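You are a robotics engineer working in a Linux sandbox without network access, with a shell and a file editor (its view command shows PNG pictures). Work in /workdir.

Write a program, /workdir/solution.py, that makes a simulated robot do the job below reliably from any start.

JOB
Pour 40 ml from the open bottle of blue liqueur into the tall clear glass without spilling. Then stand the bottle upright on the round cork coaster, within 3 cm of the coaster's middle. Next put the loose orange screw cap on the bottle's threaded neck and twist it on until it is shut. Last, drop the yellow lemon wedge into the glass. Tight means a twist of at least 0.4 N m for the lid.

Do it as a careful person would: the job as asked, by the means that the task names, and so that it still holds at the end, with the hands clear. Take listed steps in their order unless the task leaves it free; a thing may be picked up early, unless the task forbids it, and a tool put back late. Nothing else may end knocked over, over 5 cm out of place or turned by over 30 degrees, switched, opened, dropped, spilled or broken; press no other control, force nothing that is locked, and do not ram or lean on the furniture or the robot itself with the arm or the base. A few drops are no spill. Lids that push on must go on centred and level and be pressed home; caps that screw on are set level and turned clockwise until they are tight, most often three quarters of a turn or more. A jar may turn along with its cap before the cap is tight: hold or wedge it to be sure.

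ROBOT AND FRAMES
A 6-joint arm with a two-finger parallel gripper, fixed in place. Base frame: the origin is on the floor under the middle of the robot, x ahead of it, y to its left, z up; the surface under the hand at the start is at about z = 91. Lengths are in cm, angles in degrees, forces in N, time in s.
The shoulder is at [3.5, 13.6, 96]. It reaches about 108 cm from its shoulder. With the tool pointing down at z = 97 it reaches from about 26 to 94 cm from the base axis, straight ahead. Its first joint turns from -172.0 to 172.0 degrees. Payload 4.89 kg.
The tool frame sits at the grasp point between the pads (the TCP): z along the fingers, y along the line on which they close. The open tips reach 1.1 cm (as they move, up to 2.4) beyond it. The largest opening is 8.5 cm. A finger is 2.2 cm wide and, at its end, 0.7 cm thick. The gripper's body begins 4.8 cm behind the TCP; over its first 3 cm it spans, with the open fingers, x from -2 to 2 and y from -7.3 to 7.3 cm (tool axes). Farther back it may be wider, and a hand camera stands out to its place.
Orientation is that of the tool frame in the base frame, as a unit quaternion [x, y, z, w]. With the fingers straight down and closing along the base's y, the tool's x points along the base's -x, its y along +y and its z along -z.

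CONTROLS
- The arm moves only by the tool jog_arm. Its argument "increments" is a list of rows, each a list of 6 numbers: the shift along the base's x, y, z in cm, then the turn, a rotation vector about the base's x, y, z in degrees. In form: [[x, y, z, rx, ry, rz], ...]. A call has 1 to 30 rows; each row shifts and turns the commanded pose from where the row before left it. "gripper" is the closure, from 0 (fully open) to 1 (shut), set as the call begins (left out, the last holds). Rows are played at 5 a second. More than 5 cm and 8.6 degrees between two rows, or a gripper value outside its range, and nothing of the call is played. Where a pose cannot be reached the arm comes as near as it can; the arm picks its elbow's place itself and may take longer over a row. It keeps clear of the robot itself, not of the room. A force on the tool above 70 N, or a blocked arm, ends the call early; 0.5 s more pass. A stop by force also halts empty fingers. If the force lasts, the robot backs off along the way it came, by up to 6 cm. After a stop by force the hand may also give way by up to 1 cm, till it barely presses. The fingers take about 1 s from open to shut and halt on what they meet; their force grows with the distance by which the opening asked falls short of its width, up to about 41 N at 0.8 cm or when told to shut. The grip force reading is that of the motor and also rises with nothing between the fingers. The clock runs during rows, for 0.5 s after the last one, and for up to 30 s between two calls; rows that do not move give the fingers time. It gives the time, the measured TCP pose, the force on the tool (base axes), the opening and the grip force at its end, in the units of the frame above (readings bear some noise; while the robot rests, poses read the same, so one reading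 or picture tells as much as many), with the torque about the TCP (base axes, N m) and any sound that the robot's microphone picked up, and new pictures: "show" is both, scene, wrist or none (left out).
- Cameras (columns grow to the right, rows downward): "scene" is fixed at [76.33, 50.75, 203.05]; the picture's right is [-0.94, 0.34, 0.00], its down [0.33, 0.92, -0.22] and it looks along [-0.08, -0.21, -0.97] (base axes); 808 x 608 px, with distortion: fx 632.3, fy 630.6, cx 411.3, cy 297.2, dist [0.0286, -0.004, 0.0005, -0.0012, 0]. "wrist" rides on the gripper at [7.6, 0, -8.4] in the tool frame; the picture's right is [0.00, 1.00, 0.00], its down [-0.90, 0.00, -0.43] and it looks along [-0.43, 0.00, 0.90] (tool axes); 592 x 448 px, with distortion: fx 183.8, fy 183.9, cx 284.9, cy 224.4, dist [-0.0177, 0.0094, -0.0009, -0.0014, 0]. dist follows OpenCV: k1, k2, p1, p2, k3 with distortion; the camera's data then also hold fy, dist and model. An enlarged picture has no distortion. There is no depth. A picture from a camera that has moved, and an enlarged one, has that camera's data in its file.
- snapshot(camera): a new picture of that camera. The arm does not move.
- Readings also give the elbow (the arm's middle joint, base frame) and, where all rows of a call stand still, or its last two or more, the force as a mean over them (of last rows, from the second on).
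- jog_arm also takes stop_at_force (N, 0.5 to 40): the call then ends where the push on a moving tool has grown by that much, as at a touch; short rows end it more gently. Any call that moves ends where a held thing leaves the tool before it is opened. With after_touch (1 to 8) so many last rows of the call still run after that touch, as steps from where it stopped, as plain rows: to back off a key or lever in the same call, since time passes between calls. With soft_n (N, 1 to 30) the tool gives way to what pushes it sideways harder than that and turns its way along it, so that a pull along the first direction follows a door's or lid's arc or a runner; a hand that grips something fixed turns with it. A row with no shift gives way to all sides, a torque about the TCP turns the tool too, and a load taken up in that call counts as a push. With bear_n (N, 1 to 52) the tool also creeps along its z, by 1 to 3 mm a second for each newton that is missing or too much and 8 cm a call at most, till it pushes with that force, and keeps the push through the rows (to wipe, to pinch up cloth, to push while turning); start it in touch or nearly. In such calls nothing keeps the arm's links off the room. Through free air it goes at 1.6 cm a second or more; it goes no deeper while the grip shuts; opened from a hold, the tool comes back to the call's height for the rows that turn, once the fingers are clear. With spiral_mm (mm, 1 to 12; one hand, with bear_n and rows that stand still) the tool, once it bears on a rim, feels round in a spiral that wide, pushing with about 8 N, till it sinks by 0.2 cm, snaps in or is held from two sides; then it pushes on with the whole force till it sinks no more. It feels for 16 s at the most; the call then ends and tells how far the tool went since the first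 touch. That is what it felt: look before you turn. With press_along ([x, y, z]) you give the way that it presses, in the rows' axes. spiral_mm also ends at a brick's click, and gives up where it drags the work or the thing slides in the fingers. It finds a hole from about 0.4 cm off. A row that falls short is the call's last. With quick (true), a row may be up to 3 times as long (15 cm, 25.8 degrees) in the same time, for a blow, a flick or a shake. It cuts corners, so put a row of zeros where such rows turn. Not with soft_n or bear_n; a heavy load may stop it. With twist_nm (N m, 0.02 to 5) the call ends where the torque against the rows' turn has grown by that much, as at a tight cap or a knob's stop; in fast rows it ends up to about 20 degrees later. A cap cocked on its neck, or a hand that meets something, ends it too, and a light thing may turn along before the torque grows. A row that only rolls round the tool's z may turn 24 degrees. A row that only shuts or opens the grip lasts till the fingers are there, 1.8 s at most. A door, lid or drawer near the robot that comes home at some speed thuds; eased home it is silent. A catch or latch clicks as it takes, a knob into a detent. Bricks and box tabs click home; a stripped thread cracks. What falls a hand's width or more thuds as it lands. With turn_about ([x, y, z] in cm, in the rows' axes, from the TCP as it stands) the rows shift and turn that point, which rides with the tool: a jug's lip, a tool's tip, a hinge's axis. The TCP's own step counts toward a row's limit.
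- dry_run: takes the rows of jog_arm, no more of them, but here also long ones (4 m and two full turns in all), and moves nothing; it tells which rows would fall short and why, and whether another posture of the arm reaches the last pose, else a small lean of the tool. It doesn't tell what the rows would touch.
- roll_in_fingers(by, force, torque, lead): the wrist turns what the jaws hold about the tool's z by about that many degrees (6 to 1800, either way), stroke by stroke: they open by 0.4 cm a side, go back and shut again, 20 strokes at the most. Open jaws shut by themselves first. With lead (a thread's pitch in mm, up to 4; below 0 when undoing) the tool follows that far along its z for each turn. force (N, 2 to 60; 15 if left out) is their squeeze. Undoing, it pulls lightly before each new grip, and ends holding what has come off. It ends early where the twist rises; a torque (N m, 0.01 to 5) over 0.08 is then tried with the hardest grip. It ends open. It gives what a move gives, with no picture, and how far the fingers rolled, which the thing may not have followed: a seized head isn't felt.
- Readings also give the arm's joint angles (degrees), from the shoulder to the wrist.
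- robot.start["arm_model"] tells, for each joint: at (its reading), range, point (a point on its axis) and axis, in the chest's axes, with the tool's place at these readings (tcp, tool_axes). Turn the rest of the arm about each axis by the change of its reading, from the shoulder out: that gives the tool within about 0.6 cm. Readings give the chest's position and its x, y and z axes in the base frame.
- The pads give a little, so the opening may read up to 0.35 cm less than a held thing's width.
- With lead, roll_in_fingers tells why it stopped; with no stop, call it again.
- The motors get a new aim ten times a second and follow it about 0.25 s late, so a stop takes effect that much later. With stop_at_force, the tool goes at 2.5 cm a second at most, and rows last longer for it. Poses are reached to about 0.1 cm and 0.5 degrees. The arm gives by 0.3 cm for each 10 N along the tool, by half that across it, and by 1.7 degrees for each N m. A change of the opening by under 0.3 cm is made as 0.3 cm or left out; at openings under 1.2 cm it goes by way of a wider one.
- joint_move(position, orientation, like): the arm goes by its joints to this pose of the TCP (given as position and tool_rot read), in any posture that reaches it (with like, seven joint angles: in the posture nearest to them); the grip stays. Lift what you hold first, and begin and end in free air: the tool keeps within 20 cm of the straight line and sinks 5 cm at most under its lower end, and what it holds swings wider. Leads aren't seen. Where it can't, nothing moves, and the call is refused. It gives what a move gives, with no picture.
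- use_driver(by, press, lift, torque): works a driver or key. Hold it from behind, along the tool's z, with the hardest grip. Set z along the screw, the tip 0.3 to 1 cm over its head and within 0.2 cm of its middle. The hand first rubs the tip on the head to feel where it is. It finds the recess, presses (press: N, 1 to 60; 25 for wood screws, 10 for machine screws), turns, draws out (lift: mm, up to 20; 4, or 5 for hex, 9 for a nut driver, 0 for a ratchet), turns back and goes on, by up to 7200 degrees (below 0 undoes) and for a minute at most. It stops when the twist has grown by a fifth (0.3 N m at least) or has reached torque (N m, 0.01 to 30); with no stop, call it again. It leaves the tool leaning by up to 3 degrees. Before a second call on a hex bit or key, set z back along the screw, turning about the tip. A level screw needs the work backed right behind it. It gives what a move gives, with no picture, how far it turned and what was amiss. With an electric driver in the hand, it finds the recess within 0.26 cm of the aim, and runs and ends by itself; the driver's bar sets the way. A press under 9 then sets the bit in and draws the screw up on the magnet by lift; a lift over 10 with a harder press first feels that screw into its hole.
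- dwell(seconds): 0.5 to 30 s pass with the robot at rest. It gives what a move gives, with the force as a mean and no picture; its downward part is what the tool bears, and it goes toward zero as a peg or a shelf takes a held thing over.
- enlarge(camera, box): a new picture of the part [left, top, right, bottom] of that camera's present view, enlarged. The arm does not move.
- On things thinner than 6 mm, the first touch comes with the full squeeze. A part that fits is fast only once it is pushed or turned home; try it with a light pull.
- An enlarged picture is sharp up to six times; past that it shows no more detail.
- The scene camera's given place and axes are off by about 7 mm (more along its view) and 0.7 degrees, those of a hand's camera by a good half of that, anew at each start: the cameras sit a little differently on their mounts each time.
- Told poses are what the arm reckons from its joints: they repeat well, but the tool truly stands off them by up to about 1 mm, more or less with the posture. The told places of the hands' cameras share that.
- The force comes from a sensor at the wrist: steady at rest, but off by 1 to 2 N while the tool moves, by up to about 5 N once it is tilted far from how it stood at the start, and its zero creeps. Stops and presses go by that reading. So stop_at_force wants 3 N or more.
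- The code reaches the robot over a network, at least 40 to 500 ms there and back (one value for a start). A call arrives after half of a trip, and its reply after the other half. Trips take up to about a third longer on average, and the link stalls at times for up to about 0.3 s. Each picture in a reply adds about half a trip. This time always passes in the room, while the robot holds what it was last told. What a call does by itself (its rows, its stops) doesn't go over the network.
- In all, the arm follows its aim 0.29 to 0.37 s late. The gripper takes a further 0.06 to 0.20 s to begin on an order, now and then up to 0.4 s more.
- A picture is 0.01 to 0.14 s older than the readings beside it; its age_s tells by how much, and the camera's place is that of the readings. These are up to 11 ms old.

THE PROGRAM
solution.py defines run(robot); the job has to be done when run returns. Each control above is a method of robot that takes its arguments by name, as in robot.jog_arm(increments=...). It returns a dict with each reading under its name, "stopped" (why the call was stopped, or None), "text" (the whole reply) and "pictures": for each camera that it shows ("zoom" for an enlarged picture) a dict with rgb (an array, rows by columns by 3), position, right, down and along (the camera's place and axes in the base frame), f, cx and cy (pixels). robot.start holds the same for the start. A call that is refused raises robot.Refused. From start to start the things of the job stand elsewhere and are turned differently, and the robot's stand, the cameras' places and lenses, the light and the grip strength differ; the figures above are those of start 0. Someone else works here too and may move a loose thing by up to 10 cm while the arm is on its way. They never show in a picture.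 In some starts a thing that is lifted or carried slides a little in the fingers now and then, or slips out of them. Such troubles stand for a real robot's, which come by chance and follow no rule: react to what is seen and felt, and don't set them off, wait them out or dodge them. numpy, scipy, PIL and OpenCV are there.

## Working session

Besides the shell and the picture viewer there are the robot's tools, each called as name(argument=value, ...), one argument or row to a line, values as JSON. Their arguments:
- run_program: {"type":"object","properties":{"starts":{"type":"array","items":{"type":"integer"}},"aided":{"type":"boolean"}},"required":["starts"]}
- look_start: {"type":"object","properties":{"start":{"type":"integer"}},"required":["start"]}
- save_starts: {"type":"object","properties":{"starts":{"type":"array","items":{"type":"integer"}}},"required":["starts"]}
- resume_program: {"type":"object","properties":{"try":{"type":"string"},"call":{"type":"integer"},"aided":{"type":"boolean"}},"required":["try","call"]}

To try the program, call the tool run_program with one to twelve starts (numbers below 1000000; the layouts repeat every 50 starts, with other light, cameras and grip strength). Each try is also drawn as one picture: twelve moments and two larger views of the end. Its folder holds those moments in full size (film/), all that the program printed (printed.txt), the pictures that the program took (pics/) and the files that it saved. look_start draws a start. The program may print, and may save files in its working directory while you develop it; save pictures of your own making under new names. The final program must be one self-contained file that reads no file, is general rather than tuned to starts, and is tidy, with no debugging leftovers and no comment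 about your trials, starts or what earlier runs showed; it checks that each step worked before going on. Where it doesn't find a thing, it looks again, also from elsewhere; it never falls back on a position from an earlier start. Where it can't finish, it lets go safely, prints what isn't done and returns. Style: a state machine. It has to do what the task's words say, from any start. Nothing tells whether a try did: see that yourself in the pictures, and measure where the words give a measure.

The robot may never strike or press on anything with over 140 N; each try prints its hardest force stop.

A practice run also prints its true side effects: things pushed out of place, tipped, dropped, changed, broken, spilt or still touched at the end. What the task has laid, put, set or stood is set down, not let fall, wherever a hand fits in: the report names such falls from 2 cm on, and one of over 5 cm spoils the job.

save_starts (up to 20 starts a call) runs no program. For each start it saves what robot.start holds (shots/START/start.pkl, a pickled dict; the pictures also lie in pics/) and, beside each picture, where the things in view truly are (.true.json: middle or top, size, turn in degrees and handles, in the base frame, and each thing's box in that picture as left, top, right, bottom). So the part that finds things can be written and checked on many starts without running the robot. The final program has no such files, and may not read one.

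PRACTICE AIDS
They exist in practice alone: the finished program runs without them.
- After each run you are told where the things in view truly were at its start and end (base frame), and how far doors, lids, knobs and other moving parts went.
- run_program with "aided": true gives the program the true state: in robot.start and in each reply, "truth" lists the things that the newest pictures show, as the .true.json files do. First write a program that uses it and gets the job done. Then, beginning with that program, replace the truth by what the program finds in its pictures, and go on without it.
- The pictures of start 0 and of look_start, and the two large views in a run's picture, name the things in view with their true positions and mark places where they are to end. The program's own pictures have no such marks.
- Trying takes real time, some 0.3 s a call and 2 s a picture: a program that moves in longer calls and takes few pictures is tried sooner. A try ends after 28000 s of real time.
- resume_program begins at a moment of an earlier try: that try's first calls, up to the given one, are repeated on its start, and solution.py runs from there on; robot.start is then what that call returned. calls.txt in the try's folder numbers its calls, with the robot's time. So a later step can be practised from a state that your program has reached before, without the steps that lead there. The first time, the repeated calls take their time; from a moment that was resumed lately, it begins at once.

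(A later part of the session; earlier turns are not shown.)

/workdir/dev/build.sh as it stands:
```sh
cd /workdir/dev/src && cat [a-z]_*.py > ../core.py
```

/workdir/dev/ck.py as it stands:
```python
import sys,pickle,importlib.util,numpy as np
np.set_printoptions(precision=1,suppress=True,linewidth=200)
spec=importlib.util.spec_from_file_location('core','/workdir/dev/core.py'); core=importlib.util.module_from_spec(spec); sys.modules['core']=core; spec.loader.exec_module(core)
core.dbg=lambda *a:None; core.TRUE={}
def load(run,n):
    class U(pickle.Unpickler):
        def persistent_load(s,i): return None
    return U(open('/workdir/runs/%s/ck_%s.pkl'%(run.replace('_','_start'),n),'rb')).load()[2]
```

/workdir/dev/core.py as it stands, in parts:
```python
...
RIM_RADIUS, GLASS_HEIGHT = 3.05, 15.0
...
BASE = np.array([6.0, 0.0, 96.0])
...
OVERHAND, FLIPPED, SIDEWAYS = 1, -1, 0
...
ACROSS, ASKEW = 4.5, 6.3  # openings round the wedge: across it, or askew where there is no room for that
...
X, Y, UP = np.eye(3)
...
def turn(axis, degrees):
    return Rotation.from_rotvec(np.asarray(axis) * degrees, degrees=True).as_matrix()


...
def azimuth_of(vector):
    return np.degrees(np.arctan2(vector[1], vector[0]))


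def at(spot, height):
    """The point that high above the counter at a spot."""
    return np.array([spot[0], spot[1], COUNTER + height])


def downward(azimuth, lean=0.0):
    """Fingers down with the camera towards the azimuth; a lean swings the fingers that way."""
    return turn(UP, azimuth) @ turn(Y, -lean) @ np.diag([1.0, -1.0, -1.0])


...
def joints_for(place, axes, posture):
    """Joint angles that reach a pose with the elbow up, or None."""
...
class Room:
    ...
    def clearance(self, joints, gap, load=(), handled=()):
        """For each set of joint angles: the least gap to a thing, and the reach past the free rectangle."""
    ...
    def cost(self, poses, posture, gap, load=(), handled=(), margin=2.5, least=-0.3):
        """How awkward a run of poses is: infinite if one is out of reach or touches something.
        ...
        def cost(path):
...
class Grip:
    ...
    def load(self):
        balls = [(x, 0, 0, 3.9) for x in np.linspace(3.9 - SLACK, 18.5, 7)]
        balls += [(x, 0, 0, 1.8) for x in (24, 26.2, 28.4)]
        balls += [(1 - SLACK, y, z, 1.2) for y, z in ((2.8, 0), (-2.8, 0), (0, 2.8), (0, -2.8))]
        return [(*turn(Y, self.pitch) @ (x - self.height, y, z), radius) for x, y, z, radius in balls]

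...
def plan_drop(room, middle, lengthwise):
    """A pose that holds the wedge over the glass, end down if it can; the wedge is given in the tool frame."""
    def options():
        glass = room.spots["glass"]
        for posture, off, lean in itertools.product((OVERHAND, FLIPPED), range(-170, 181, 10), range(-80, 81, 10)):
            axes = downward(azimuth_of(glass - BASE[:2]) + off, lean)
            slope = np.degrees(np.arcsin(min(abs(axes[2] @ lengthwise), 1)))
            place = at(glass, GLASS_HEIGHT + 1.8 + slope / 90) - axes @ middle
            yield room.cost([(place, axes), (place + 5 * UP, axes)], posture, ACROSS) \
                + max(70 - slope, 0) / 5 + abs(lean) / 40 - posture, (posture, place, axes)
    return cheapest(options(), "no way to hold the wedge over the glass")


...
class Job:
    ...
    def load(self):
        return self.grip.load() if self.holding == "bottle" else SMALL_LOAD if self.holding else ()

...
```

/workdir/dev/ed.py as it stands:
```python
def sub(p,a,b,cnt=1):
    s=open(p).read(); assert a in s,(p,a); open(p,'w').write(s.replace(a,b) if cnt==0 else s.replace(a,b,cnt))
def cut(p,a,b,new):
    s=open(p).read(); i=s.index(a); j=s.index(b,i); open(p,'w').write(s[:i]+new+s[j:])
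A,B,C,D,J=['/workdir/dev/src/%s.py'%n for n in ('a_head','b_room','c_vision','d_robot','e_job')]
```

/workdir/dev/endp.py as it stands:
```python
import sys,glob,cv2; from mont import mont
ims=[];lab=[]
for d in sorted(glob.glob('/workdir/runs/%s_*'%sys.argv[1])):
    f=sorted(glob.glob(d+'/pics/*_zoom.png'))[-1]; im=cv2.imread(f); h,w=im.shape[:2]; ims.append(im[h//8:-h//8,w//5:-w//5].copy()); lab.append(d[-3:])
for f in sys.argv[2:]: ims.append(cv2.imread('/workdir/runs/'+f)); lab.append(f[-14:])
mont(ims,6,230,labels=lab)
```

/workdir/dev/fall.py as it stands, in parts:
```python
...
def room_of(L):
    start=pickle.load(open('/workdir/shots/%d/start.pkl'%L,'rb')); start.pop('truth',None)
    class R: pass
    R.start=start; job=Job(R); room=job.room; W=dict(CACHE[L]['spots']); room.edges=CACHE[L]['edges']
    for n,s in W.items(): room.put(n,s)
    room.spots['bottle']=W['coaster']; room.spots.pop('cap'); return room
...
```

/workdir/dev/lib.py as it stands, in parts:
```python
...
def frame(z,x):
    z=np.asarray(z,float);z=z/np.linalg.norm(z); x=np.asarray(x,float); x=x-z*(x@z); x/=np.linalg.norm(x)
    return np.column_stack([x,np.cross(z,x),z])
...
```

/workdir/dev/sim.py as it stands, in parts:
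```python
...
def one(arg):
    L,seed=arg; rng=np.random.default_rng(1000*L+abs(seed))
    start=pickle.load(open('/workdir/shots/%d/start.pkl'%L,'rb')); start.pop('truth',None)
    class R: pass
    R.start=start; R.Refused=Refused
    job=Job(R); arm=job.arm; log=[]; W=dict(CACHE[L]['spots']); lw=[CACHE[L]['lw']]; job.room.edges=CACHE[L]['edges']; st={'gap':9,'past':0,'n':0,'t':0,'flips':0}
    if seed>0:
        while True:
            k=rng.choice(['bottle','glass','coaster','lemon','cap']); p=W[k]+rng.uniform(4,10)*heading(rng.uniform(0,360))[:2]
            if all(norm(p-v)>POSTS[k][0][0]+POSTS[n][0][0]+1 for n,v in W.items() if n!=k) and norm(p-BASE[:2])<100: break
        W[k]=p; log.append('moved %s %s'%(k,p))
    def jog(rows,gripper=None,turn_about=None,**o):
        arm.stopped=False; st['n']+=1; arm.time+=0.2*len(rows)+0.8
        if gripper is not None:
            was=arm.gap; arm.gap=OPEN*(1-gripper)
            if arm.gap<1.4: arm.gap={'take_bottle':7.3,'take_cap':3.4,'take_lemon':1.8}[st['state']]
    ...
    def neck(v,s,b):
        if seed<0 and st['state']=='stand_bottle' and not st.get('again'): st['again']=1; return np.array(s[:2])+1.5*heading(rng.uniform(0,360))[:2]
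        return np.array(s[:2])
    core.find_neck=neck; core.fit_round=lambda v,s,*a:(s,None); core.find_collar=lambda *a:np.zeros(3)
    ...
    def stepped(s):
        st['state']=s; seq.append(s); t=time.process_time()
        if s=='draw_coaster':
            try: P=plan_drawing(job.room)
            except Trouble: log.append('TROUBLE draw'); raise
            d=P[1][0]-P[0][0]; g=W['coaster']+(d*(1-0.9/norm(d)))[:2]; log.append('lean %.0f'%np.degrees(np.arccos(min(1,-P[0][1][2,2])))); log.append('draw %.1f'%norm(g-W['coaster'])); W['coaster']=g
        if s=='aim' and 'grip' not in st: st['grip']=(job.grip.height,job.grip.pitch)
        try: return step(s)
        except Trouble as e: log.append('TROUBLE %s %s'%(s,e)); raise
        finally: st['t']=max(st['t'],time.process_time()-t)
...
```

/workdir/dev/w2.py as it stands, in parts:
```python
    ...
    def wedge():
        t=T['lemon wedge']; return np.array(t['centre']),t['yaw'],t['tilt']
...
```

View /workdir/dev/m.jpg

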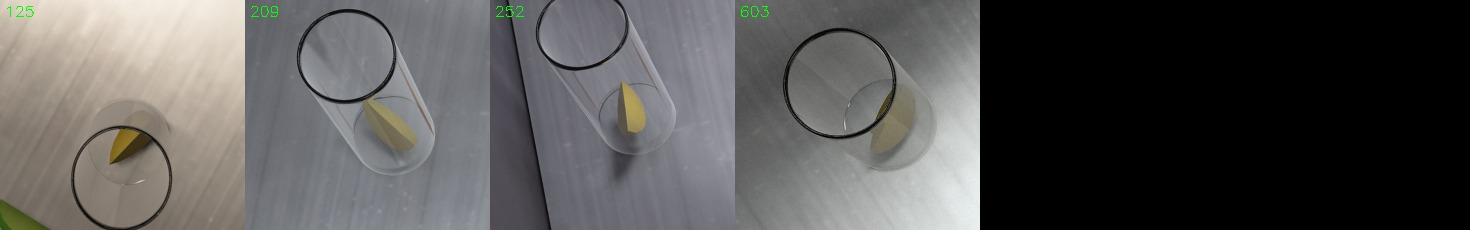

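run_program(
  starts=[295,297,298,299,300,301,302,303,304,305,306,307],
)

```text
start 295: the program ran to its end; ended at 280 s after 153 calls; force stops 0; side effects: none; picture: runs/088_start295/film.png
truly, at the start (base frame, cm): blue curacao bottle middle [75.7, 40.9, 105.9], turned 13.0 degrees; tall glass middle [88.8, 45.8, 98.5], turned 60.0 degrees; coaster middle [36.6, 23.1, 91.3], turned -36.0 degrees; lemon wedge middle [58.4, 23.8, 91.9], turned 1.0 degrees
truly, at the end (base frame, cm): blue curacao bottle middle [36.3, 23.6, 106.5], turned 72.0 degrees; tall glass middle [88.8, 45.8, 98.5], turned 60.0 degrees; coaster middle [36.5, 23.2, 91.3], turned -39.0 degrees; lemon wedge middle [58.4, 23.7, 91.9], turned 2.0 degrees; lid middle [36.3, 23.6, 120.5], turned 84.0 degrees; lime wedge middle [92.8, 7.8, 91.9], turned -135.0 degrees
truly, parts that move: top bar sink unit drawer slides from 0 (shut) to 475 (open) mm: 0 at the start, 0 to 0 on the way, 0 at the end; second bar sink unit drawer slides from 0 (shut) to 475 (open) mm: 0 at the start, 0 to 0 on the way, 0 at the end
The glass holds 39.5 ml.
The cap is tight at 0.55 N m.
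drop_lemon: no way to hold the wedge over the glass
drop_lemon: no way to hold the wedge over the glass
drop_lemon: no way to hold the wedge over the glass
drop_lemon: no way to hold the wedge over the glass
drop_lemon: no way to hold the wedge over the glass
drop_lemon: no way to hold the wedge over the glass
drop_lemon: no way to hold the wedge over the glass
drop_lemon: no way to hold the wedge over the glass
drop_lemon: no way to hold the wedge over the glass
drop_lemon: no way to hold the wedge over the glass
Not done: drop the lemon wedge into the glass

start 297: the program ran to its end; ended at 273 s after 132 calls; force stops 0; side effects: none; picture: runs/088_start297/film.png
truly, at the start (base frame, cm): blue curacao bottle middle [59.2, 54.4, 105.9], turned -116.0 degrees; tall glass middle [71.1, 22.9, 98.5], turned -76.0 degrees; coaster middle [45.9, 44.3, 91.3], turned -161.0 degrees; lemon wedge middle [80.5, -7.7, 91.9], turned -172.0 degrees
truly, at the end (base frame, cm): blue curacao bottle middle [46.2, 44.2, 106.5], turned -165.0 degrees; tall glass middle [71.1, 22.9, 98.5], turned -76.0 degrees; coaster middle [45.8, 44.3, 91.3], turned -164.0 degrees; lemon wedge middle [70.3, 22.8, 93.2], turned -150.0 degrees; lid middle [46.2, 44.2, 120.5], turned 102.0 degrees
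truly, parts that move: top bar sink unit drawer slides from 0 (shut) to 475 (open) mm: 0 at the start, 0 to 0 on the way, 0 at the end; second bar sink unit drawer slides from 0 (shut) to 475 (open) mm: 0 at the start, 0 to 0 on the way, 0 at the end
The glass holds 38.1 ml.
The cap is tight at 0.57 N m.
All done.

start 298: the program ran to its end; ended at 323 s after 153 calls; force stops 0; side effects: none; picture: runs/088_start298/film.png
truly, at the start (base frame, cm): blue curacao bottle middle [54.3, 59.4, 105.9], turned 28.0 degrees; tall glass middle [98.9, 33.5, 98.5], turned 112.0 degrees; coaster middle [73.7, 40.2, 91.3], turned -66.0 degrees; lemon wedge middle [86.6, 10.3, 91.9], turned -8.0 degrees
truly, at the end (base frame, cm): blue curacao bottle middle [71.3, 38.8, 106.5], turned 3.0 degrees; tall glass middle [98.9, 33.5, 98.5], turned 112.0 degrees; coaster middle [71.4, 38.9, 91.3], turned -67.0 degrees; lid middle [71.3, 38.8, 120.5], turned -42.0 degrees; lime wedge middle [101.2, 16.2, 91.9], turned -135.0 degrees
truly, parts that move: top bar sink unit drawer slides from 0 (shut) to 475 (open) mm: 0 at the start, 0 to 0 on the way, 0 at the end; second bar sink unit drawer slides from 0 (shut) to 475 (open) mm: 0 at the start, 0 to 0 on the way, 0 at the end
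The glass holds 40.4 ml.
The cap is tight at 0.52 N m.
All done.

start 299: the program ran to its end; ended at 309 s after 138 calls; force stops 0; side effects: none; picture: runs/088_start299/film.png
truly, at the start (base frame, cm): blue curacao bottle middle [39.5, 53.8, 105.9], turned -26.0 degrees; tall glass middle [82.5, 21.9, 98.5], turned -34.0 degrees; coaster middle [59.4, 52.9, 91.3], turned -120.0 degrees; lemon wedge middle [87.7, -7.7, 91.9], turned -132.0 degrees
truly, at the end (base frame, cm): blue curacao bottle middle [58.8, 52.8, 106.5], turned -79.0 degrees; tall glass middle [82.5, 21.9, 98.5], turned -34.0 degrees; coaster middle [59.3, 52.9, 91.3], turned -123.0 degrees; lime wedge middle [90.3, 9.8, 91.9], turned -135.0 degrees
truly, parts that move: top bar sink unit drawer slides from 0 (shut) to 475 (open) mm: 0 at the start, 0 to 0 on the way, 0 at the end; second bar sink unit drawer slides from 0 (shut) to 475 (open) mm: 0 at the start, 0 to 0 on the way, 0 at the end
The glass holds 39.1 ml.
The cap is tight at 0.57 N m.
All done.

start 300: the program ran to its end; ended at 324 s after 139 calls; force stops 0; side effects: none; picture: runs/088_start300/film.png
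truly, at the start (base frame, cm): blue curacao bottle middle [72.6, 54.7, 105.9], turned 104.0 degrees; tall glass middle [84.8, 40.5, 98.5], turned -53.0 degrees; coaster middle [70.2, 26.2, 91.3], turned -139.0 degrees; lemon wedge middle [102.6, -4.5, 91.9], turned 110.0 degrees
truly, at the end (base frame, cm): blue curacao bottle middle [70.1, 26.2, 106.5], turned 79.0 degrees; tall glass middle [84.8, 40.5, 98.5], turned -53.0 degrees; coaster middle [70.1, 26.2, 91.3], turned -141.0 degrees; lid middle [70.1, 26.2, 120.5], turned 76.0 degrees
truly, parts that move: top bar sink unit drawer slides from 0 (shut) to 475 (open) mm: 0 at the start, 0 to 0 on the way, 0 at the end; second bar sink unit drawer slides from 0 (shut) to 475 (open) mm: 0 at the start, 0 to 0 on the way, 0 at the end
The glass holds 39.0 ml.
The cap is tight at 0.47 N m.
All done.

start 301: the program ran to its end; ended at 303 s after 139 calls; force stops 0; side effects: none; picture: runs/088_start301/film.png
truly, at the start (base frame, cm): blue curacao bottle middle [53.3, 46.3, 105.9], turned -65.0 degrees; tall glass middle [69.2, 2.6, 98.5], turned -24.0 degrees; coaster middle [68.8, 21.0, 91.3], turned 4.0 degrees; lemon wedge middle [72.4, -16.9, 91.9], turned -38.0 degrees
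truly, at the end (base frame, cm): blue curacao bottle middle [68.7, 20.9, 106.5], turned -114.0 degrees; tall glass middle [69.2, 2.6, 98.5], turned -24.0 degrees; coaster middle [68.8, 21.0, 91.3], turned 1.0 degrees; lemon wedge middle [68.7, 2.3, 93.1], turned 34.0 degrees; lid middle [68.7, 20.9, 120.5], turned 80.0 degrees; lime wedge middle [83.3, -1.7, 91.9], turned -135.0 degrees
truly, parts that move: top bar sink unit drawer slides from 0 (shut) to 475 (open) mm: 0 at the start, 0 to 0 on the way, 0 at the end; second bar sink unit drawer slides from 0 (shut) to 475 (open) mm: 0 at the start, 0 to 0 on the way, 0 at the end
The glass holds 38.0 ml.
The cap is tight at 0.53 N m.
All done.

start 302: the program ran to its end; ended at 280 s after 127 calls; force stops 0; side effects: none; picture: runs/088_start302/film.png
truly, at the start (base frame, cm): blue curacao bottle middle [65.1, 57.6, 105.9], turned -161.0 degrees; tall glass middle [86.8, -2.9, 98.5], turned 151.0 degrees; coaster middle [58.6, 33.6, 91.3], turned 8.0 degrees; lemon wedge middle [58.6, -2.0, 91.9], turned -143.0 degrees
truly, at the end (base frame, cm): blue curacao bottle middle [58.2, 33.4, 106.5], turned 163.0 degrees; tall glass middle [86.8, -2.9, 98.5], turned 151.0 degrees; coaster middle [58.6, 33.6, 91.3], turned 5.0 degrees; lime wedge middle [66.8, -20.2, 91.9], turned 180.0 degrees
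truly, parts that move: top bar sink unit drawer slides from 0 (shut) to 475 (open) mm: 0 at the start, 0 to 0 on the way, 0 at the end; second bar sink unit drawer slides from 0 (shut) to 475 (open) mm: 0 at the start, 0 to 0 on the way, 0 at the end
The glass holds 38.4 ml.
The cap is tight at 0.49 N m.
All done.

start 303: the program ran to its end; ended at 287 s after 134 calls; force stops 0; side effects: none; picture: runs/088_start303/film.png
truly, at the start (base frame, cm): blue curacao bottle middle [51.4, 47.9, 105.9], turned 116.0 degrees; tall glass middle [74.0, 28.1, 98.5], turned 41.0 degrees; coaster middle [59.0, 27.4, 91.3], turned 139.0 degrees; lemon wedge middle [75.2, 6.8, 91.9], turned 52.0 degrees
truly, at the end (base frame, cm): blue curacao bottle middle [59.3, 27.7, 106.5], turned 56.0 degrees; tall glass middle [74.0, 28.1, 98.5], turned 41.0 degrees; coaster middle [59.0, 27.5, 91.3], turned 136.0 degrees; lemon wedge middle [74.6, 27.4, 93.3], turned 128.0 degrees; lid middle [59.3, 27.7, 120.5], turned 68.0 degrees
truly, parts that move: top bar sink unit drawer slides from 0 (shut) to 475 (open) mm: 0 at the start, 0 to 0 on the way, 0 at the end; second bar sink unit drawer slides from 0 (shut) to 475 (open) mm: 0 at the start, 0 to 0 on the way, 0 at the end
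The glass holds 38.9 ml.
The cap is tight at 0.52 N m.
All done.

start 304: the program ran to its end; ended at 371 s after 179 calls; force stops 0; side effects: none; picture: runs/088_start304/film.png
truly, at the start (base frame, cm): blue curacao bottle middle [47.6, 31.2, 105.9], turned 5.0 degrees; tall glass middle [91.5, 37.2, 98.5], turned 91.0 degrees; coaster middle [65.0, 44.1, 91.3], turned -9.0 degrees; lemon wedge middle [68.3, 30.2, 91.9], turned 37.0 degrees
truly, at the end (base frame, cm): blue curacao bottle middle [65.4, 44.5, 106.5], turned 37.0 degrees; tall glass middle [91.5, 37.2, 98.5], turned 91.0 degrees; coaster middle [65.0, 44.2, 91.3], turned -12.0 degrees; lid middle [65.4, 44.5, 120.5], turned -11.0 degrees; lime wedge middle [97.9, 12.9, 91.9], turned -135.0 degrees
truly, parts that move: top bar sink unit drawer slides from 0 (shut) to 475 (open) mm: 0 at the start, 0 to 0 on the way, 0 at the end; second bar sink unit drawer slides from 0 (shut) to 475 (open) mm: 0 at the start, 0 to 0 on the way, 0 at the end
The bottle has slid in the fingers: taking it afresh.
The bottle has slid in the fingers: taking it afresh.
The glass holds 38.2 ml.
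The cap is tight at 0.53 N m.
All done.

start 305: the program ran to its end; ended at 256 s after 122 calls; force stops 0; side effects: none; picture: runs/088_start305/film.png
truly, at the start (base frame, cm): blue curacao bottle middle [41.8, 77.6, 105.9], turned 167.0 degrees; tall glass middle [45.0, 32.1, 98.5], turned 127.0 degrees; coaster middle [44.3, 57.9, 91.3], turned -19.0 degrees; lemon wedge middle [68.1, 36.5, 91.9], turned -91.0 degrees
truly, at the end (base frame, cm): blue curacao bottle middle [43.9, 57.7, 106.5], turned 121.0 degrees; tall glass middle [45.0, 32.1, 98.5], turned 127.0 degrees; coaster middle [44.3, 57.9, 91.3], turned -23.0 degrees; lime wedge middle [71.7, 21.3, 91.9], turned -135.0 degrees
truly, parts that move: top bar sink unit drawer slides from 0 (shut) to 475 (open) mm: 0 at the start, 0 to 0 on the way, 0 at the end; second bar sink unit drawer slides from 0 (shut) to 475 (open) mm: 0 at the start, 0 to 0 on the way, 0 at the end
The glass holds 40.0 ml.
The cap is tight at 0.61 N m.
All done.

start 306: the program ran to its end; ended at 297 s after 129 calls; force stops 0; side effects: none; picture: runs/088_start306/film.png
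truly, at the start (base frame, cm): blue curacao bottle middle [38.5, 51.3, 105.9], turned -42.0 degrees; tall glass middle [70.1, 29.0, 98.5], turned 133.0 degrees; coaster middle [54.8, 35.9, 91.3], turned -30.0 degrees; lemon wedge middle [81.5, 12.2, 91.9], turned 0.0 degrees
truly, at the end (base frame, cm): blue curacao bottle middle [55.1, 35.6, 106.5], turned -91.0 degrees; tall glass middle [70.1, 29.0, 98.5], turned 133.0 degrees; coaster middle [54.8, 35.8, 91.3], turned -33.0 degrees; lemon wedge middle [70.5, 29.0, 93.3], turned 111.0 degrees; lid middle [55.1, 35.6, 120.5], turned 98.0 degrees
truly, parts that move: top bar sink unit drawer slides from 0 (shut) to 475 (open) mm: 0 at the start, 0 to 0 on the way, 0 at the end; second bar sink unit drawer slides from 0 (shut) to 475 (open) mm: 0 at the start, 0 to 0 on the way, 0 at the end
The glass holds 39.4 ml.
The cap is tight at 0.55 N m.
All done.

start 307: the program ran to its end; ended at 348 s after 161 calls; force stops 0; side effects: none; picture: runs/088_start307/film.png
truly, at the start (base frame, cm): blue curacao bottle middle [57.2, 16.9, 105.9], turned -141.0 degrees; tall glass middle [103.3, 22.7, 98.5], turned -70.0 degrees; coaster middle [78.1, 13.0, 91.3], turned 168.0 degrees; lemon wedge middle [96.0, 17.4, 91.9], turned -26.0 degrees
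truly, at the end (base frame, cm): blue curacao bottle middle [77.9, 12.8, 106.5], turned -148.0 degrees; tall glass middle [103.3, 22.7, 98.5], turned -70.0 degrees; coaster middle [78.0, 13.0, 91.3], turned 164.0 degrees; lemon wedge middle [102.9, 21.8, 93.3], turned -154.0 degrees; lid middle [77.9, 12.8, 120.5], turned -42.0 degrees
truly, parts that move: top bar sink unit drawer slides from 0 (shut) to 475 (open) mm: 0 at the start, 0 to 0 on the way, 0 at the end
The glass holds 39.8 ml.
The cap is tight at 0.52 N m.
All done.
```

```bash
cd /workdir/dev; python endp.py 088; cat > t295.py <<'E'
from fall import *
np.set_printoptions(precision=1,suppress=True,linewidth=200)
room=room_of(45); room.spots.pop('lemon'); print(room.spots)
room.spots['bottle']=np.array([36.3,23.6]); glass=room.spots['glass']
middle=np.array([0,0,1.5]); R=[]
for posture,off,lean,bank,h in itertools.product((1,-1),range(-170,181,10),range(-110,111,10),(0,-20,20),(0,)):
    axes=downward(azimuth_of(glass-BASE[:2])+off,lean)@turn(X,bank); place=at(glass,GLASS_HEIGHT+2.6+h)-axes@middle
    q=[joints_for(place+k*UP,axes,posture) for k in(0,5)]
    if q[0] is None or q[1] is None: continue
    g,past=room.clearance(np.array(q),ACROSS); g2,_=room.clearance(np.array(q),ACROSS,(),['bottle']); g3,_=room.clearance(np.array(q),ACROSS,(),['glass'])
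    R.append((round(g.min(),1),round(g2.min(),1),round(g3.min(),1),posture,off,lean,bank,round(past.max(),1),q[0]))
R.sort(key=lambda r:-min(r[2],r[1]+3 if r[1]>0 else r[1]))
for r in R[:8]: print(*r)
print()
for r in [r for r in R if abs(r[5])<=80 and r[6]==0][:5]: print(*r)
print()
for r in [r for r in R if r[6]==0][:5]: print(*r)
E
python t295.py; grep -c . ../runs/088_start295/calls.txt; ls -d ../runs/*start{45,95,145,195,245}; cat ../runs/*start245/printed.txt
```

```text
{'bottle': array([36.6, 23.1]), 'glass': array([88.8, 45.8]), 'coaster': array([36.6, 23.1]), 'lime': array([92.5,  7.7])}
0.5 1.2 0.5 1 -170 -50 20 0.0 [ 22.8  44.7  60.1 157.3  97.4 -10.4]
0.5 1.2 0.5 1 -160 -50 20 0.0 [ 20.   43.5  62.3 158.6  87.2 -18.1]
0.5 1.2 0.5 1 -40 50 20 0.0 [  22.6   44.6   60.4  157.5   96.6 -159. ]
0.5 1.2 0.5 1 10 50 -20 0.0 [ 22.8  44.7  60.1 157.3  97.4 169.6]
0.5 1.2 0.5 1 20 50 -20 0.0 [ 20.   43.5  62.3 158.6  87.2 161.9]
0.5 1.2 0.5 1 140 -50 -20 0.0 [ 22.6  44.6  60.4 157.5  96.6  21. ]
0.4 1.2 0.4 1 -30 50 20 0.0 [  19.8   43.5   62.3  158.6   86.4 -166.7]
0.4 1.2 0.4 1 150 -50 -20 0.0 [ 19.8  43.5  62.3 158.6  86.4  13.3]

0.4 1.7 0.4 1 170 -50 0 0.0 [ 21.3  44.   59.4 153.4  91.8   1.5]
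0.3 1.7 0.3 1 -20 50 0 0.0 [  23.9   45.6   56.5  151.1  101.4 -170.3]
0.3 1.7 0.3 1 160 -50 0 0.0 [ 23.9  45.6  56.5 151.1 101.4   9.7]
0.2 1.7 0.2 1 170 -60 0 0.0 [ 21.4  44.5  65.7 170.2  92.1   1.2]
0.1 1.7 0.1 1 160 -60 0 0.0 [ 24.4  46.1  62.7 167.8 103.4   7.9]

0.4 1.7 0.4 1 170 -50 0 0.0 [ 21.3  44.   59.4 153.4  91.8   1.5]
0.4 0.7 0.4 -1 -10 100 0 0.0 [ 21.5  44.2  64.3  28.6 -92.5  -0.4]
0.3 1.7 0.3 1 -20 50 0 0.0 [  23.9   45.6   56.5  151.1  101.4 -170.3]
0.3 1.7 0.3 1 160 -50 0 0.0 [ 23.9  45.6  56.5 151.1 101.4   9.7]
0.3 1.2 0.3 -1 -10 90 0 0.0 [ 21.5  44.4  57.   11.4 -92.6  -0. ]
153
../runs/059_start145
../runs/060_start145
../runs/069_start245
The glass holds 39.3 ml.
The cap is tight at 0.54 N m.
All done.ls: cannot access '../runs/*start45': No such file or directory
ls: cannot access '../runs/*start95': No such file or directory
ls: cannot access '../runs/*start195': No such file or directory
```

View /workdir/dev/m.jpg

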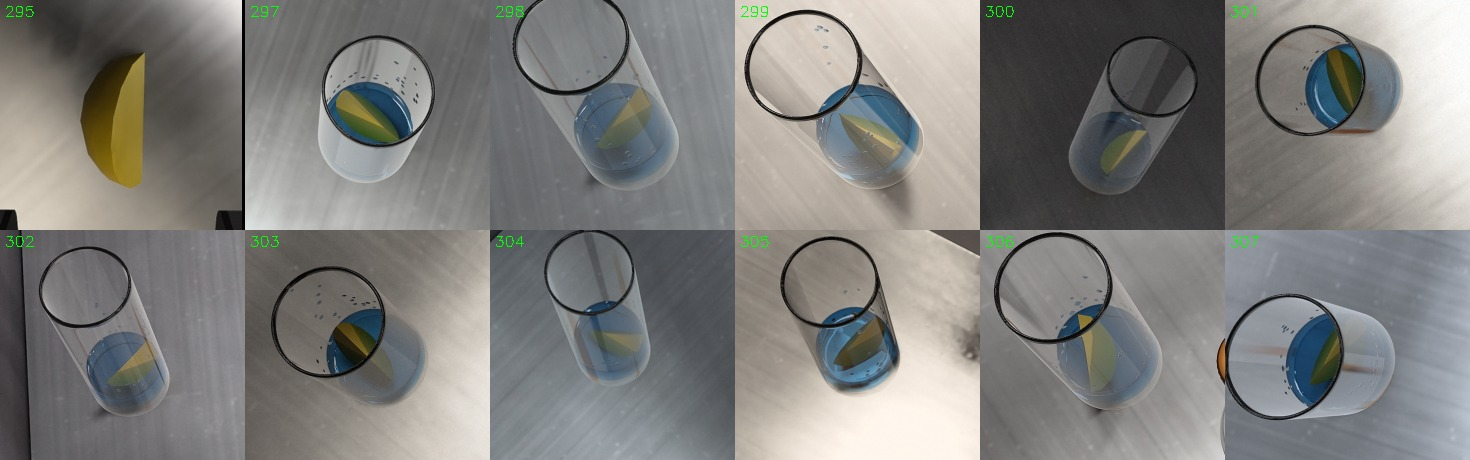

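View /workdir/runs/088_start295/film.png

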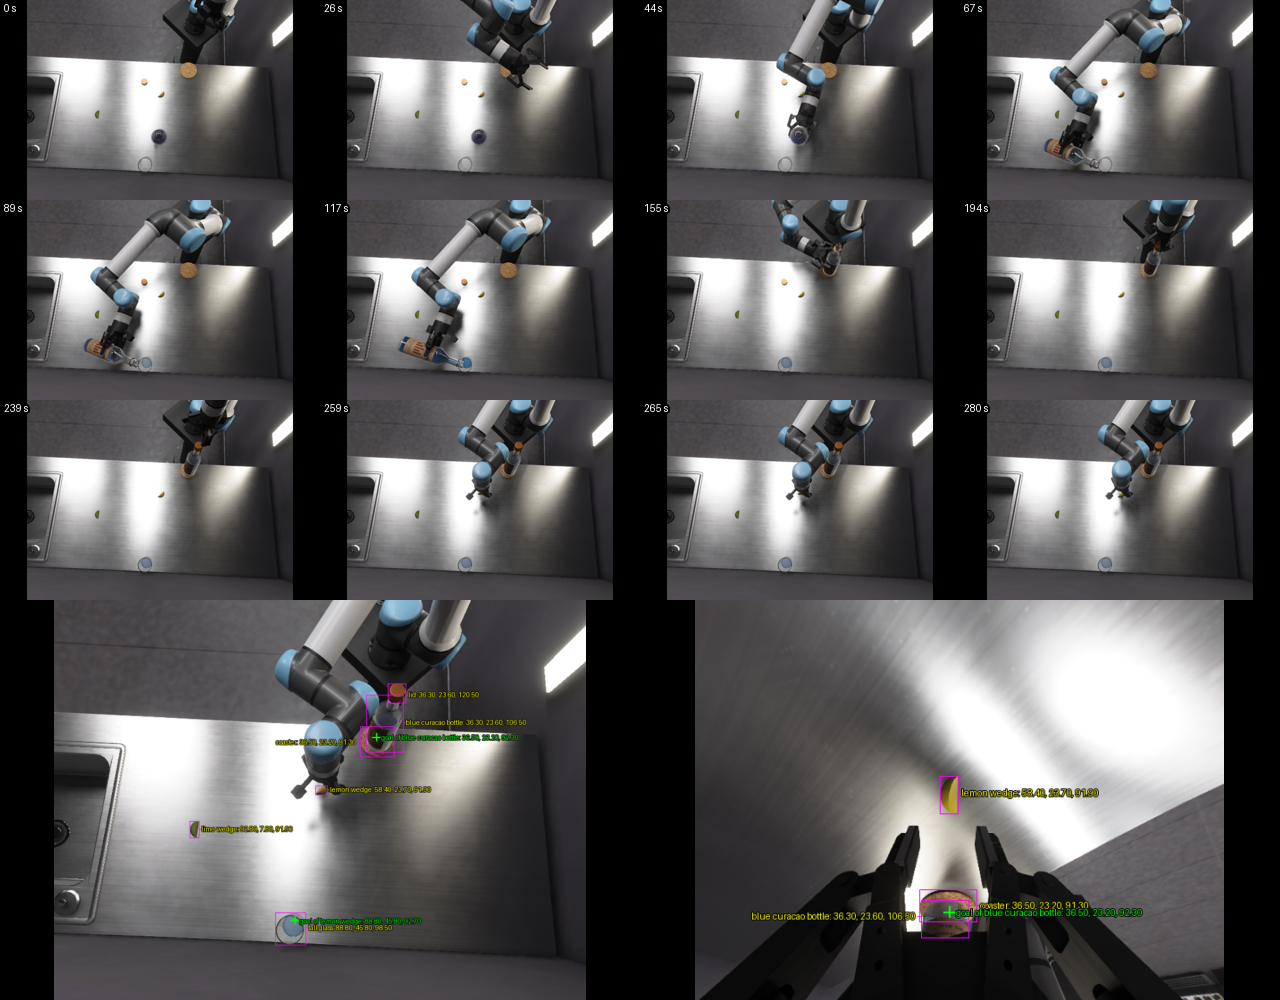

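```bash
cd /workdir/dev; cat > t295.py <<'E'
from fall import *
np.set_printoptions(precision=1,suppress=True,linewidth=200)
room=room_of(45); room.spots.pop('lemon')
room.spots['bottle']=np.array([36.3,23.6]); glass=room.spots['glass']
middle=np.array([0,0,1.5])
for h in (0,2,4,6,9):
  R=[]
  for posture,off,lean in itertools.product((1,-1),range(-170,181,10),range(-80,81,10)):
    axes=downward(azimuth_of(glass-BASE[:2])+off,lean); place=at(glass,GLASS_HEIGHT+2.6+h)-axes@middle
    q=[joints_for(place+k*UP,axes,posture) for k in(0,5)]
    if q[0] is None or q[1] is None: continue
    g,past=room.clearance(np.array(q),ACROSS)
    R.append((round(g.min(),1),posture,off,lean,round(past.max(),1),q[0]))
  R.sort(key=lambda r:-r[0]); print(h,*R[0],'|',*R[1])
E
python t295.py; tail -32 ../runs/088_start295/calls.txt | cut -c1-150 | head -14; python - <<'E'
import json,glob
for p in sorted(glob.glob('/workdir/runs/088_start295/pics/*.json'))[-3:]:
    d=json.load(open(p)); print(p[-16:],{k:d[k] for k in('position','along') if k in d})
E
```

```text
0 0.4 1 170 -50 0.0 [ 21.3  44.   59.4 153.4  91.8   1.5] | 0.3 1 -20 50 0.0 [  23.9   45.6   56.5  151.1  101.4 -170.3]
2 0.9 1 170 -60 0.0 [ 21.4  43.5  64.4 167.9  92.1   1.2] | 0.9 1 170 -50 0.0 [ 21.3  43.4  57.5 150.9  91.8   1.5]
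4 1.5 1 170 -60 0.0 [ 21.4  42.6  62.9 165.5  92.1   1.2] | 1.3 1 160 -60 0.0 [ 24.4  44.4  59.7 163.1 103.4   7.9]
6 2.0 1 170 -60 0.0 [ 21.4  41.9  61.2 163.   92.1   1.2] | 1.8 1 160 -60 0.0 [ 24.4  43.7  57.9 160.7 103.4   7.9]
9 2.7 1 170 -60 0.0 [ 21.4  41.   58.3 159.2  92.1   1.2] | 2.3 1 160 -60 0.0 [ 24.4  42.8  54.9 156.8 103.4   7.9]
122 242.1 s jog_arm
123 245.6 s jog_arm
124 245.7 s enlarge
125 247.3 s jog_arm
126 250.6 s jog_arm
127 252.4 s jog_arm
128 254.9 s jog_arm
129 256.1 s dwell
130 256.2 s snapshot
131 257.6 s dwell
132 257.7 s snapshot
133 259.0 s dwell
134 259.1 s snapshot
135 260.4 s dwell
s/172_scene.json {'position': [76.93, 44.68, 200.84], 'along': [-0.1533, -0.1672, -0.9739]}
s/174_scene.json {'position': [76.93, 44.68, 200.84], 'along': [-0.1533, -0.1672, -0.9739]}
s/176_scene.json {'position': [76.93, 44.68, 200.84], 'along': [-0.1533, -0.1672, -0.9739]}
```

```bash
cd /workdir/dev; python - <<'E'
from ed import *
sub(B,'''    """A pose that holds the wedge over the glass, end down if it can; the wedge is given in the tool frame."""''',
'''    """A pose that holds the wedge, given in the tool frame, over the glass: low and end down if there is room."""''')
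sub(B,'''        for posture, off, lean in itertools.product((OVERHAND, FLIPPED), range(-170, 181, 10), range(-80, 81, 10)):
            axes = downward(azimuth_of(glass - BASE[:2]) + off, lean)
            slope = np.degrees(np.arcsin(min(abs(axes[2] @ lengthwise), 1)))
            place = at(glass, GLASS_HEIGHT + 1.8 + slope / 90) - axes @ middle
            yield room.cost([(place, axes), (place + 5 * UP, axes)], posture, ACROSS) \\
                + max(70 - slope, 0) / 5 + abs(lean) / 40 - posture, (posture, place, axes)''',
'''        for posture, off, lean, rise in itertools.product(
                (OVERHAND, FLIPPED), range(-170, 181, 10), range(-80, 81, 10), (0, 4, 8)):
            axes = downward(azimuth_of(glass - BASE[:2]) + off, lean)
            slope = np.degrees(np.arcsin(min(abs(axes[2] @ lengthwise), 1)))
            place = at(glass, GLASS_HEIGHT + 1.8 + slope / 90 + rise) - axes @ middle
            yield room.cost([(place, axes), (place + 5 * UP, axes)], posture, ACROSS, least=0.6) \\
                + max(70 - slope, 0) / 5 + abs(lean) / 40 + 3 * rise - posture, (posture, place, axes)''')
sub('sim.py',"    if seed>0:\n","    if seed>=100:\n        for k in W: W[k]=W[k]+rng.normal(size=2)*0.6\n        lw[0]+=rng.normal()*3\n    elif seed>0:\n")
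sub('sim.py',"        return np.array(s[:2])\n    core.find_neck","        if seed>=100 and st['state']=='stand_bottle': W['bottle']=np.array(s[:2])+rng.normal(size=2)*0.5; return W['bottle']\n        return np.array(s[:2])\n    core.find_neck")
sub('sim.py',"        if s=='aim' and 'grip' not in st:","        if s=='drop_lemon':\n            with contextlib.suppress(Trouble):\n                _,p,a=plan_drop(job.room,*job.wedge); h=(p+a@job.wedge[0])[2]-106\n                if h>3: log.append('SHIGH %.0f'%h)\n        if s=='aim' and 'grip' not in st:")
E
sh build.sh; OMP_NUM_THREADS=1 timeout 570 python sim.py "[45,7,9,12,13,15,16,20,22,23,28,29,30,31,32,33,41,44,46,18,26,40]" "range(100,105)"
```

```text
45/100 ok grip(12.0, 0) gap 1.2 drop_lemon:bottle ball-14 r6.5 beside 6.0 above 4.8 past 1 cpu 2 SHIGH 6
45/102 ok grip(12.0, 0) gap 1.0 drop_lemon:bottle ball-14 r6.5 beside 5.8 above 4.7 past 2 cpu 2 SHIGH 7
32/100 ok grip(12.0, 0) gap 0.2 take_lemon:glass ball15 r2.0 beside 2.2 above -2.7 past 5 cpu 2 
110 of 110
```

```bash
cd /workdir/dev; sh build.sh; python final.py; cp ../solution.py v8.py; diff v7.py v8.py; wc ../solution.py
```

```text
unused: ['_', '__init__']
undefined: []
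long: [] lines 1648
613c613
<     """A pose that holds the wedge over the glass, end down if it can; the wedge is given in the tool frame."""
---
>     """A pose that holds the wedge, given in the tool frame, over the glass: low and end down if there is room."""
616c616,617
<         for posture, off, lean in itertools.product((OVERHAND, FLIPPED), range(-170, 181, 10), range(-80, 81, 10)):
---
>         for posture, off, lean, rise in itertools.product(
>                 (OVERHAND, FLIPPED), range(-170, 181, 10), range(-80, 81, 10), (0, 4, 8)):
619,621c620,622
<             place = at(glass, GLASS_HEIGHT + 1.8 + slope / 90) - axes @ middle
<             yield room.cost([(place, axes), (place + 5 * UP, axes)], posture, ACROSS) \
<                 + max(70 - slope, 0) / 5 + abs(lean) / 40 - posture, (posture, place, axes)
---
>             place = at(glass, GLASS_HEIGHT + 1.8 + slope / 90 + rise) - axes @ middle
>             yield room.cost([(place, axes), (place + 5 * UP, axes)], posture, ACROSS, least=0.6) \
>                 + max(70 - slope, 0) / 5 + abs(lean) / 40 + 3 * rise - posture, (posture, place, axes)
 1648  9823 80527 ../solution.py
```

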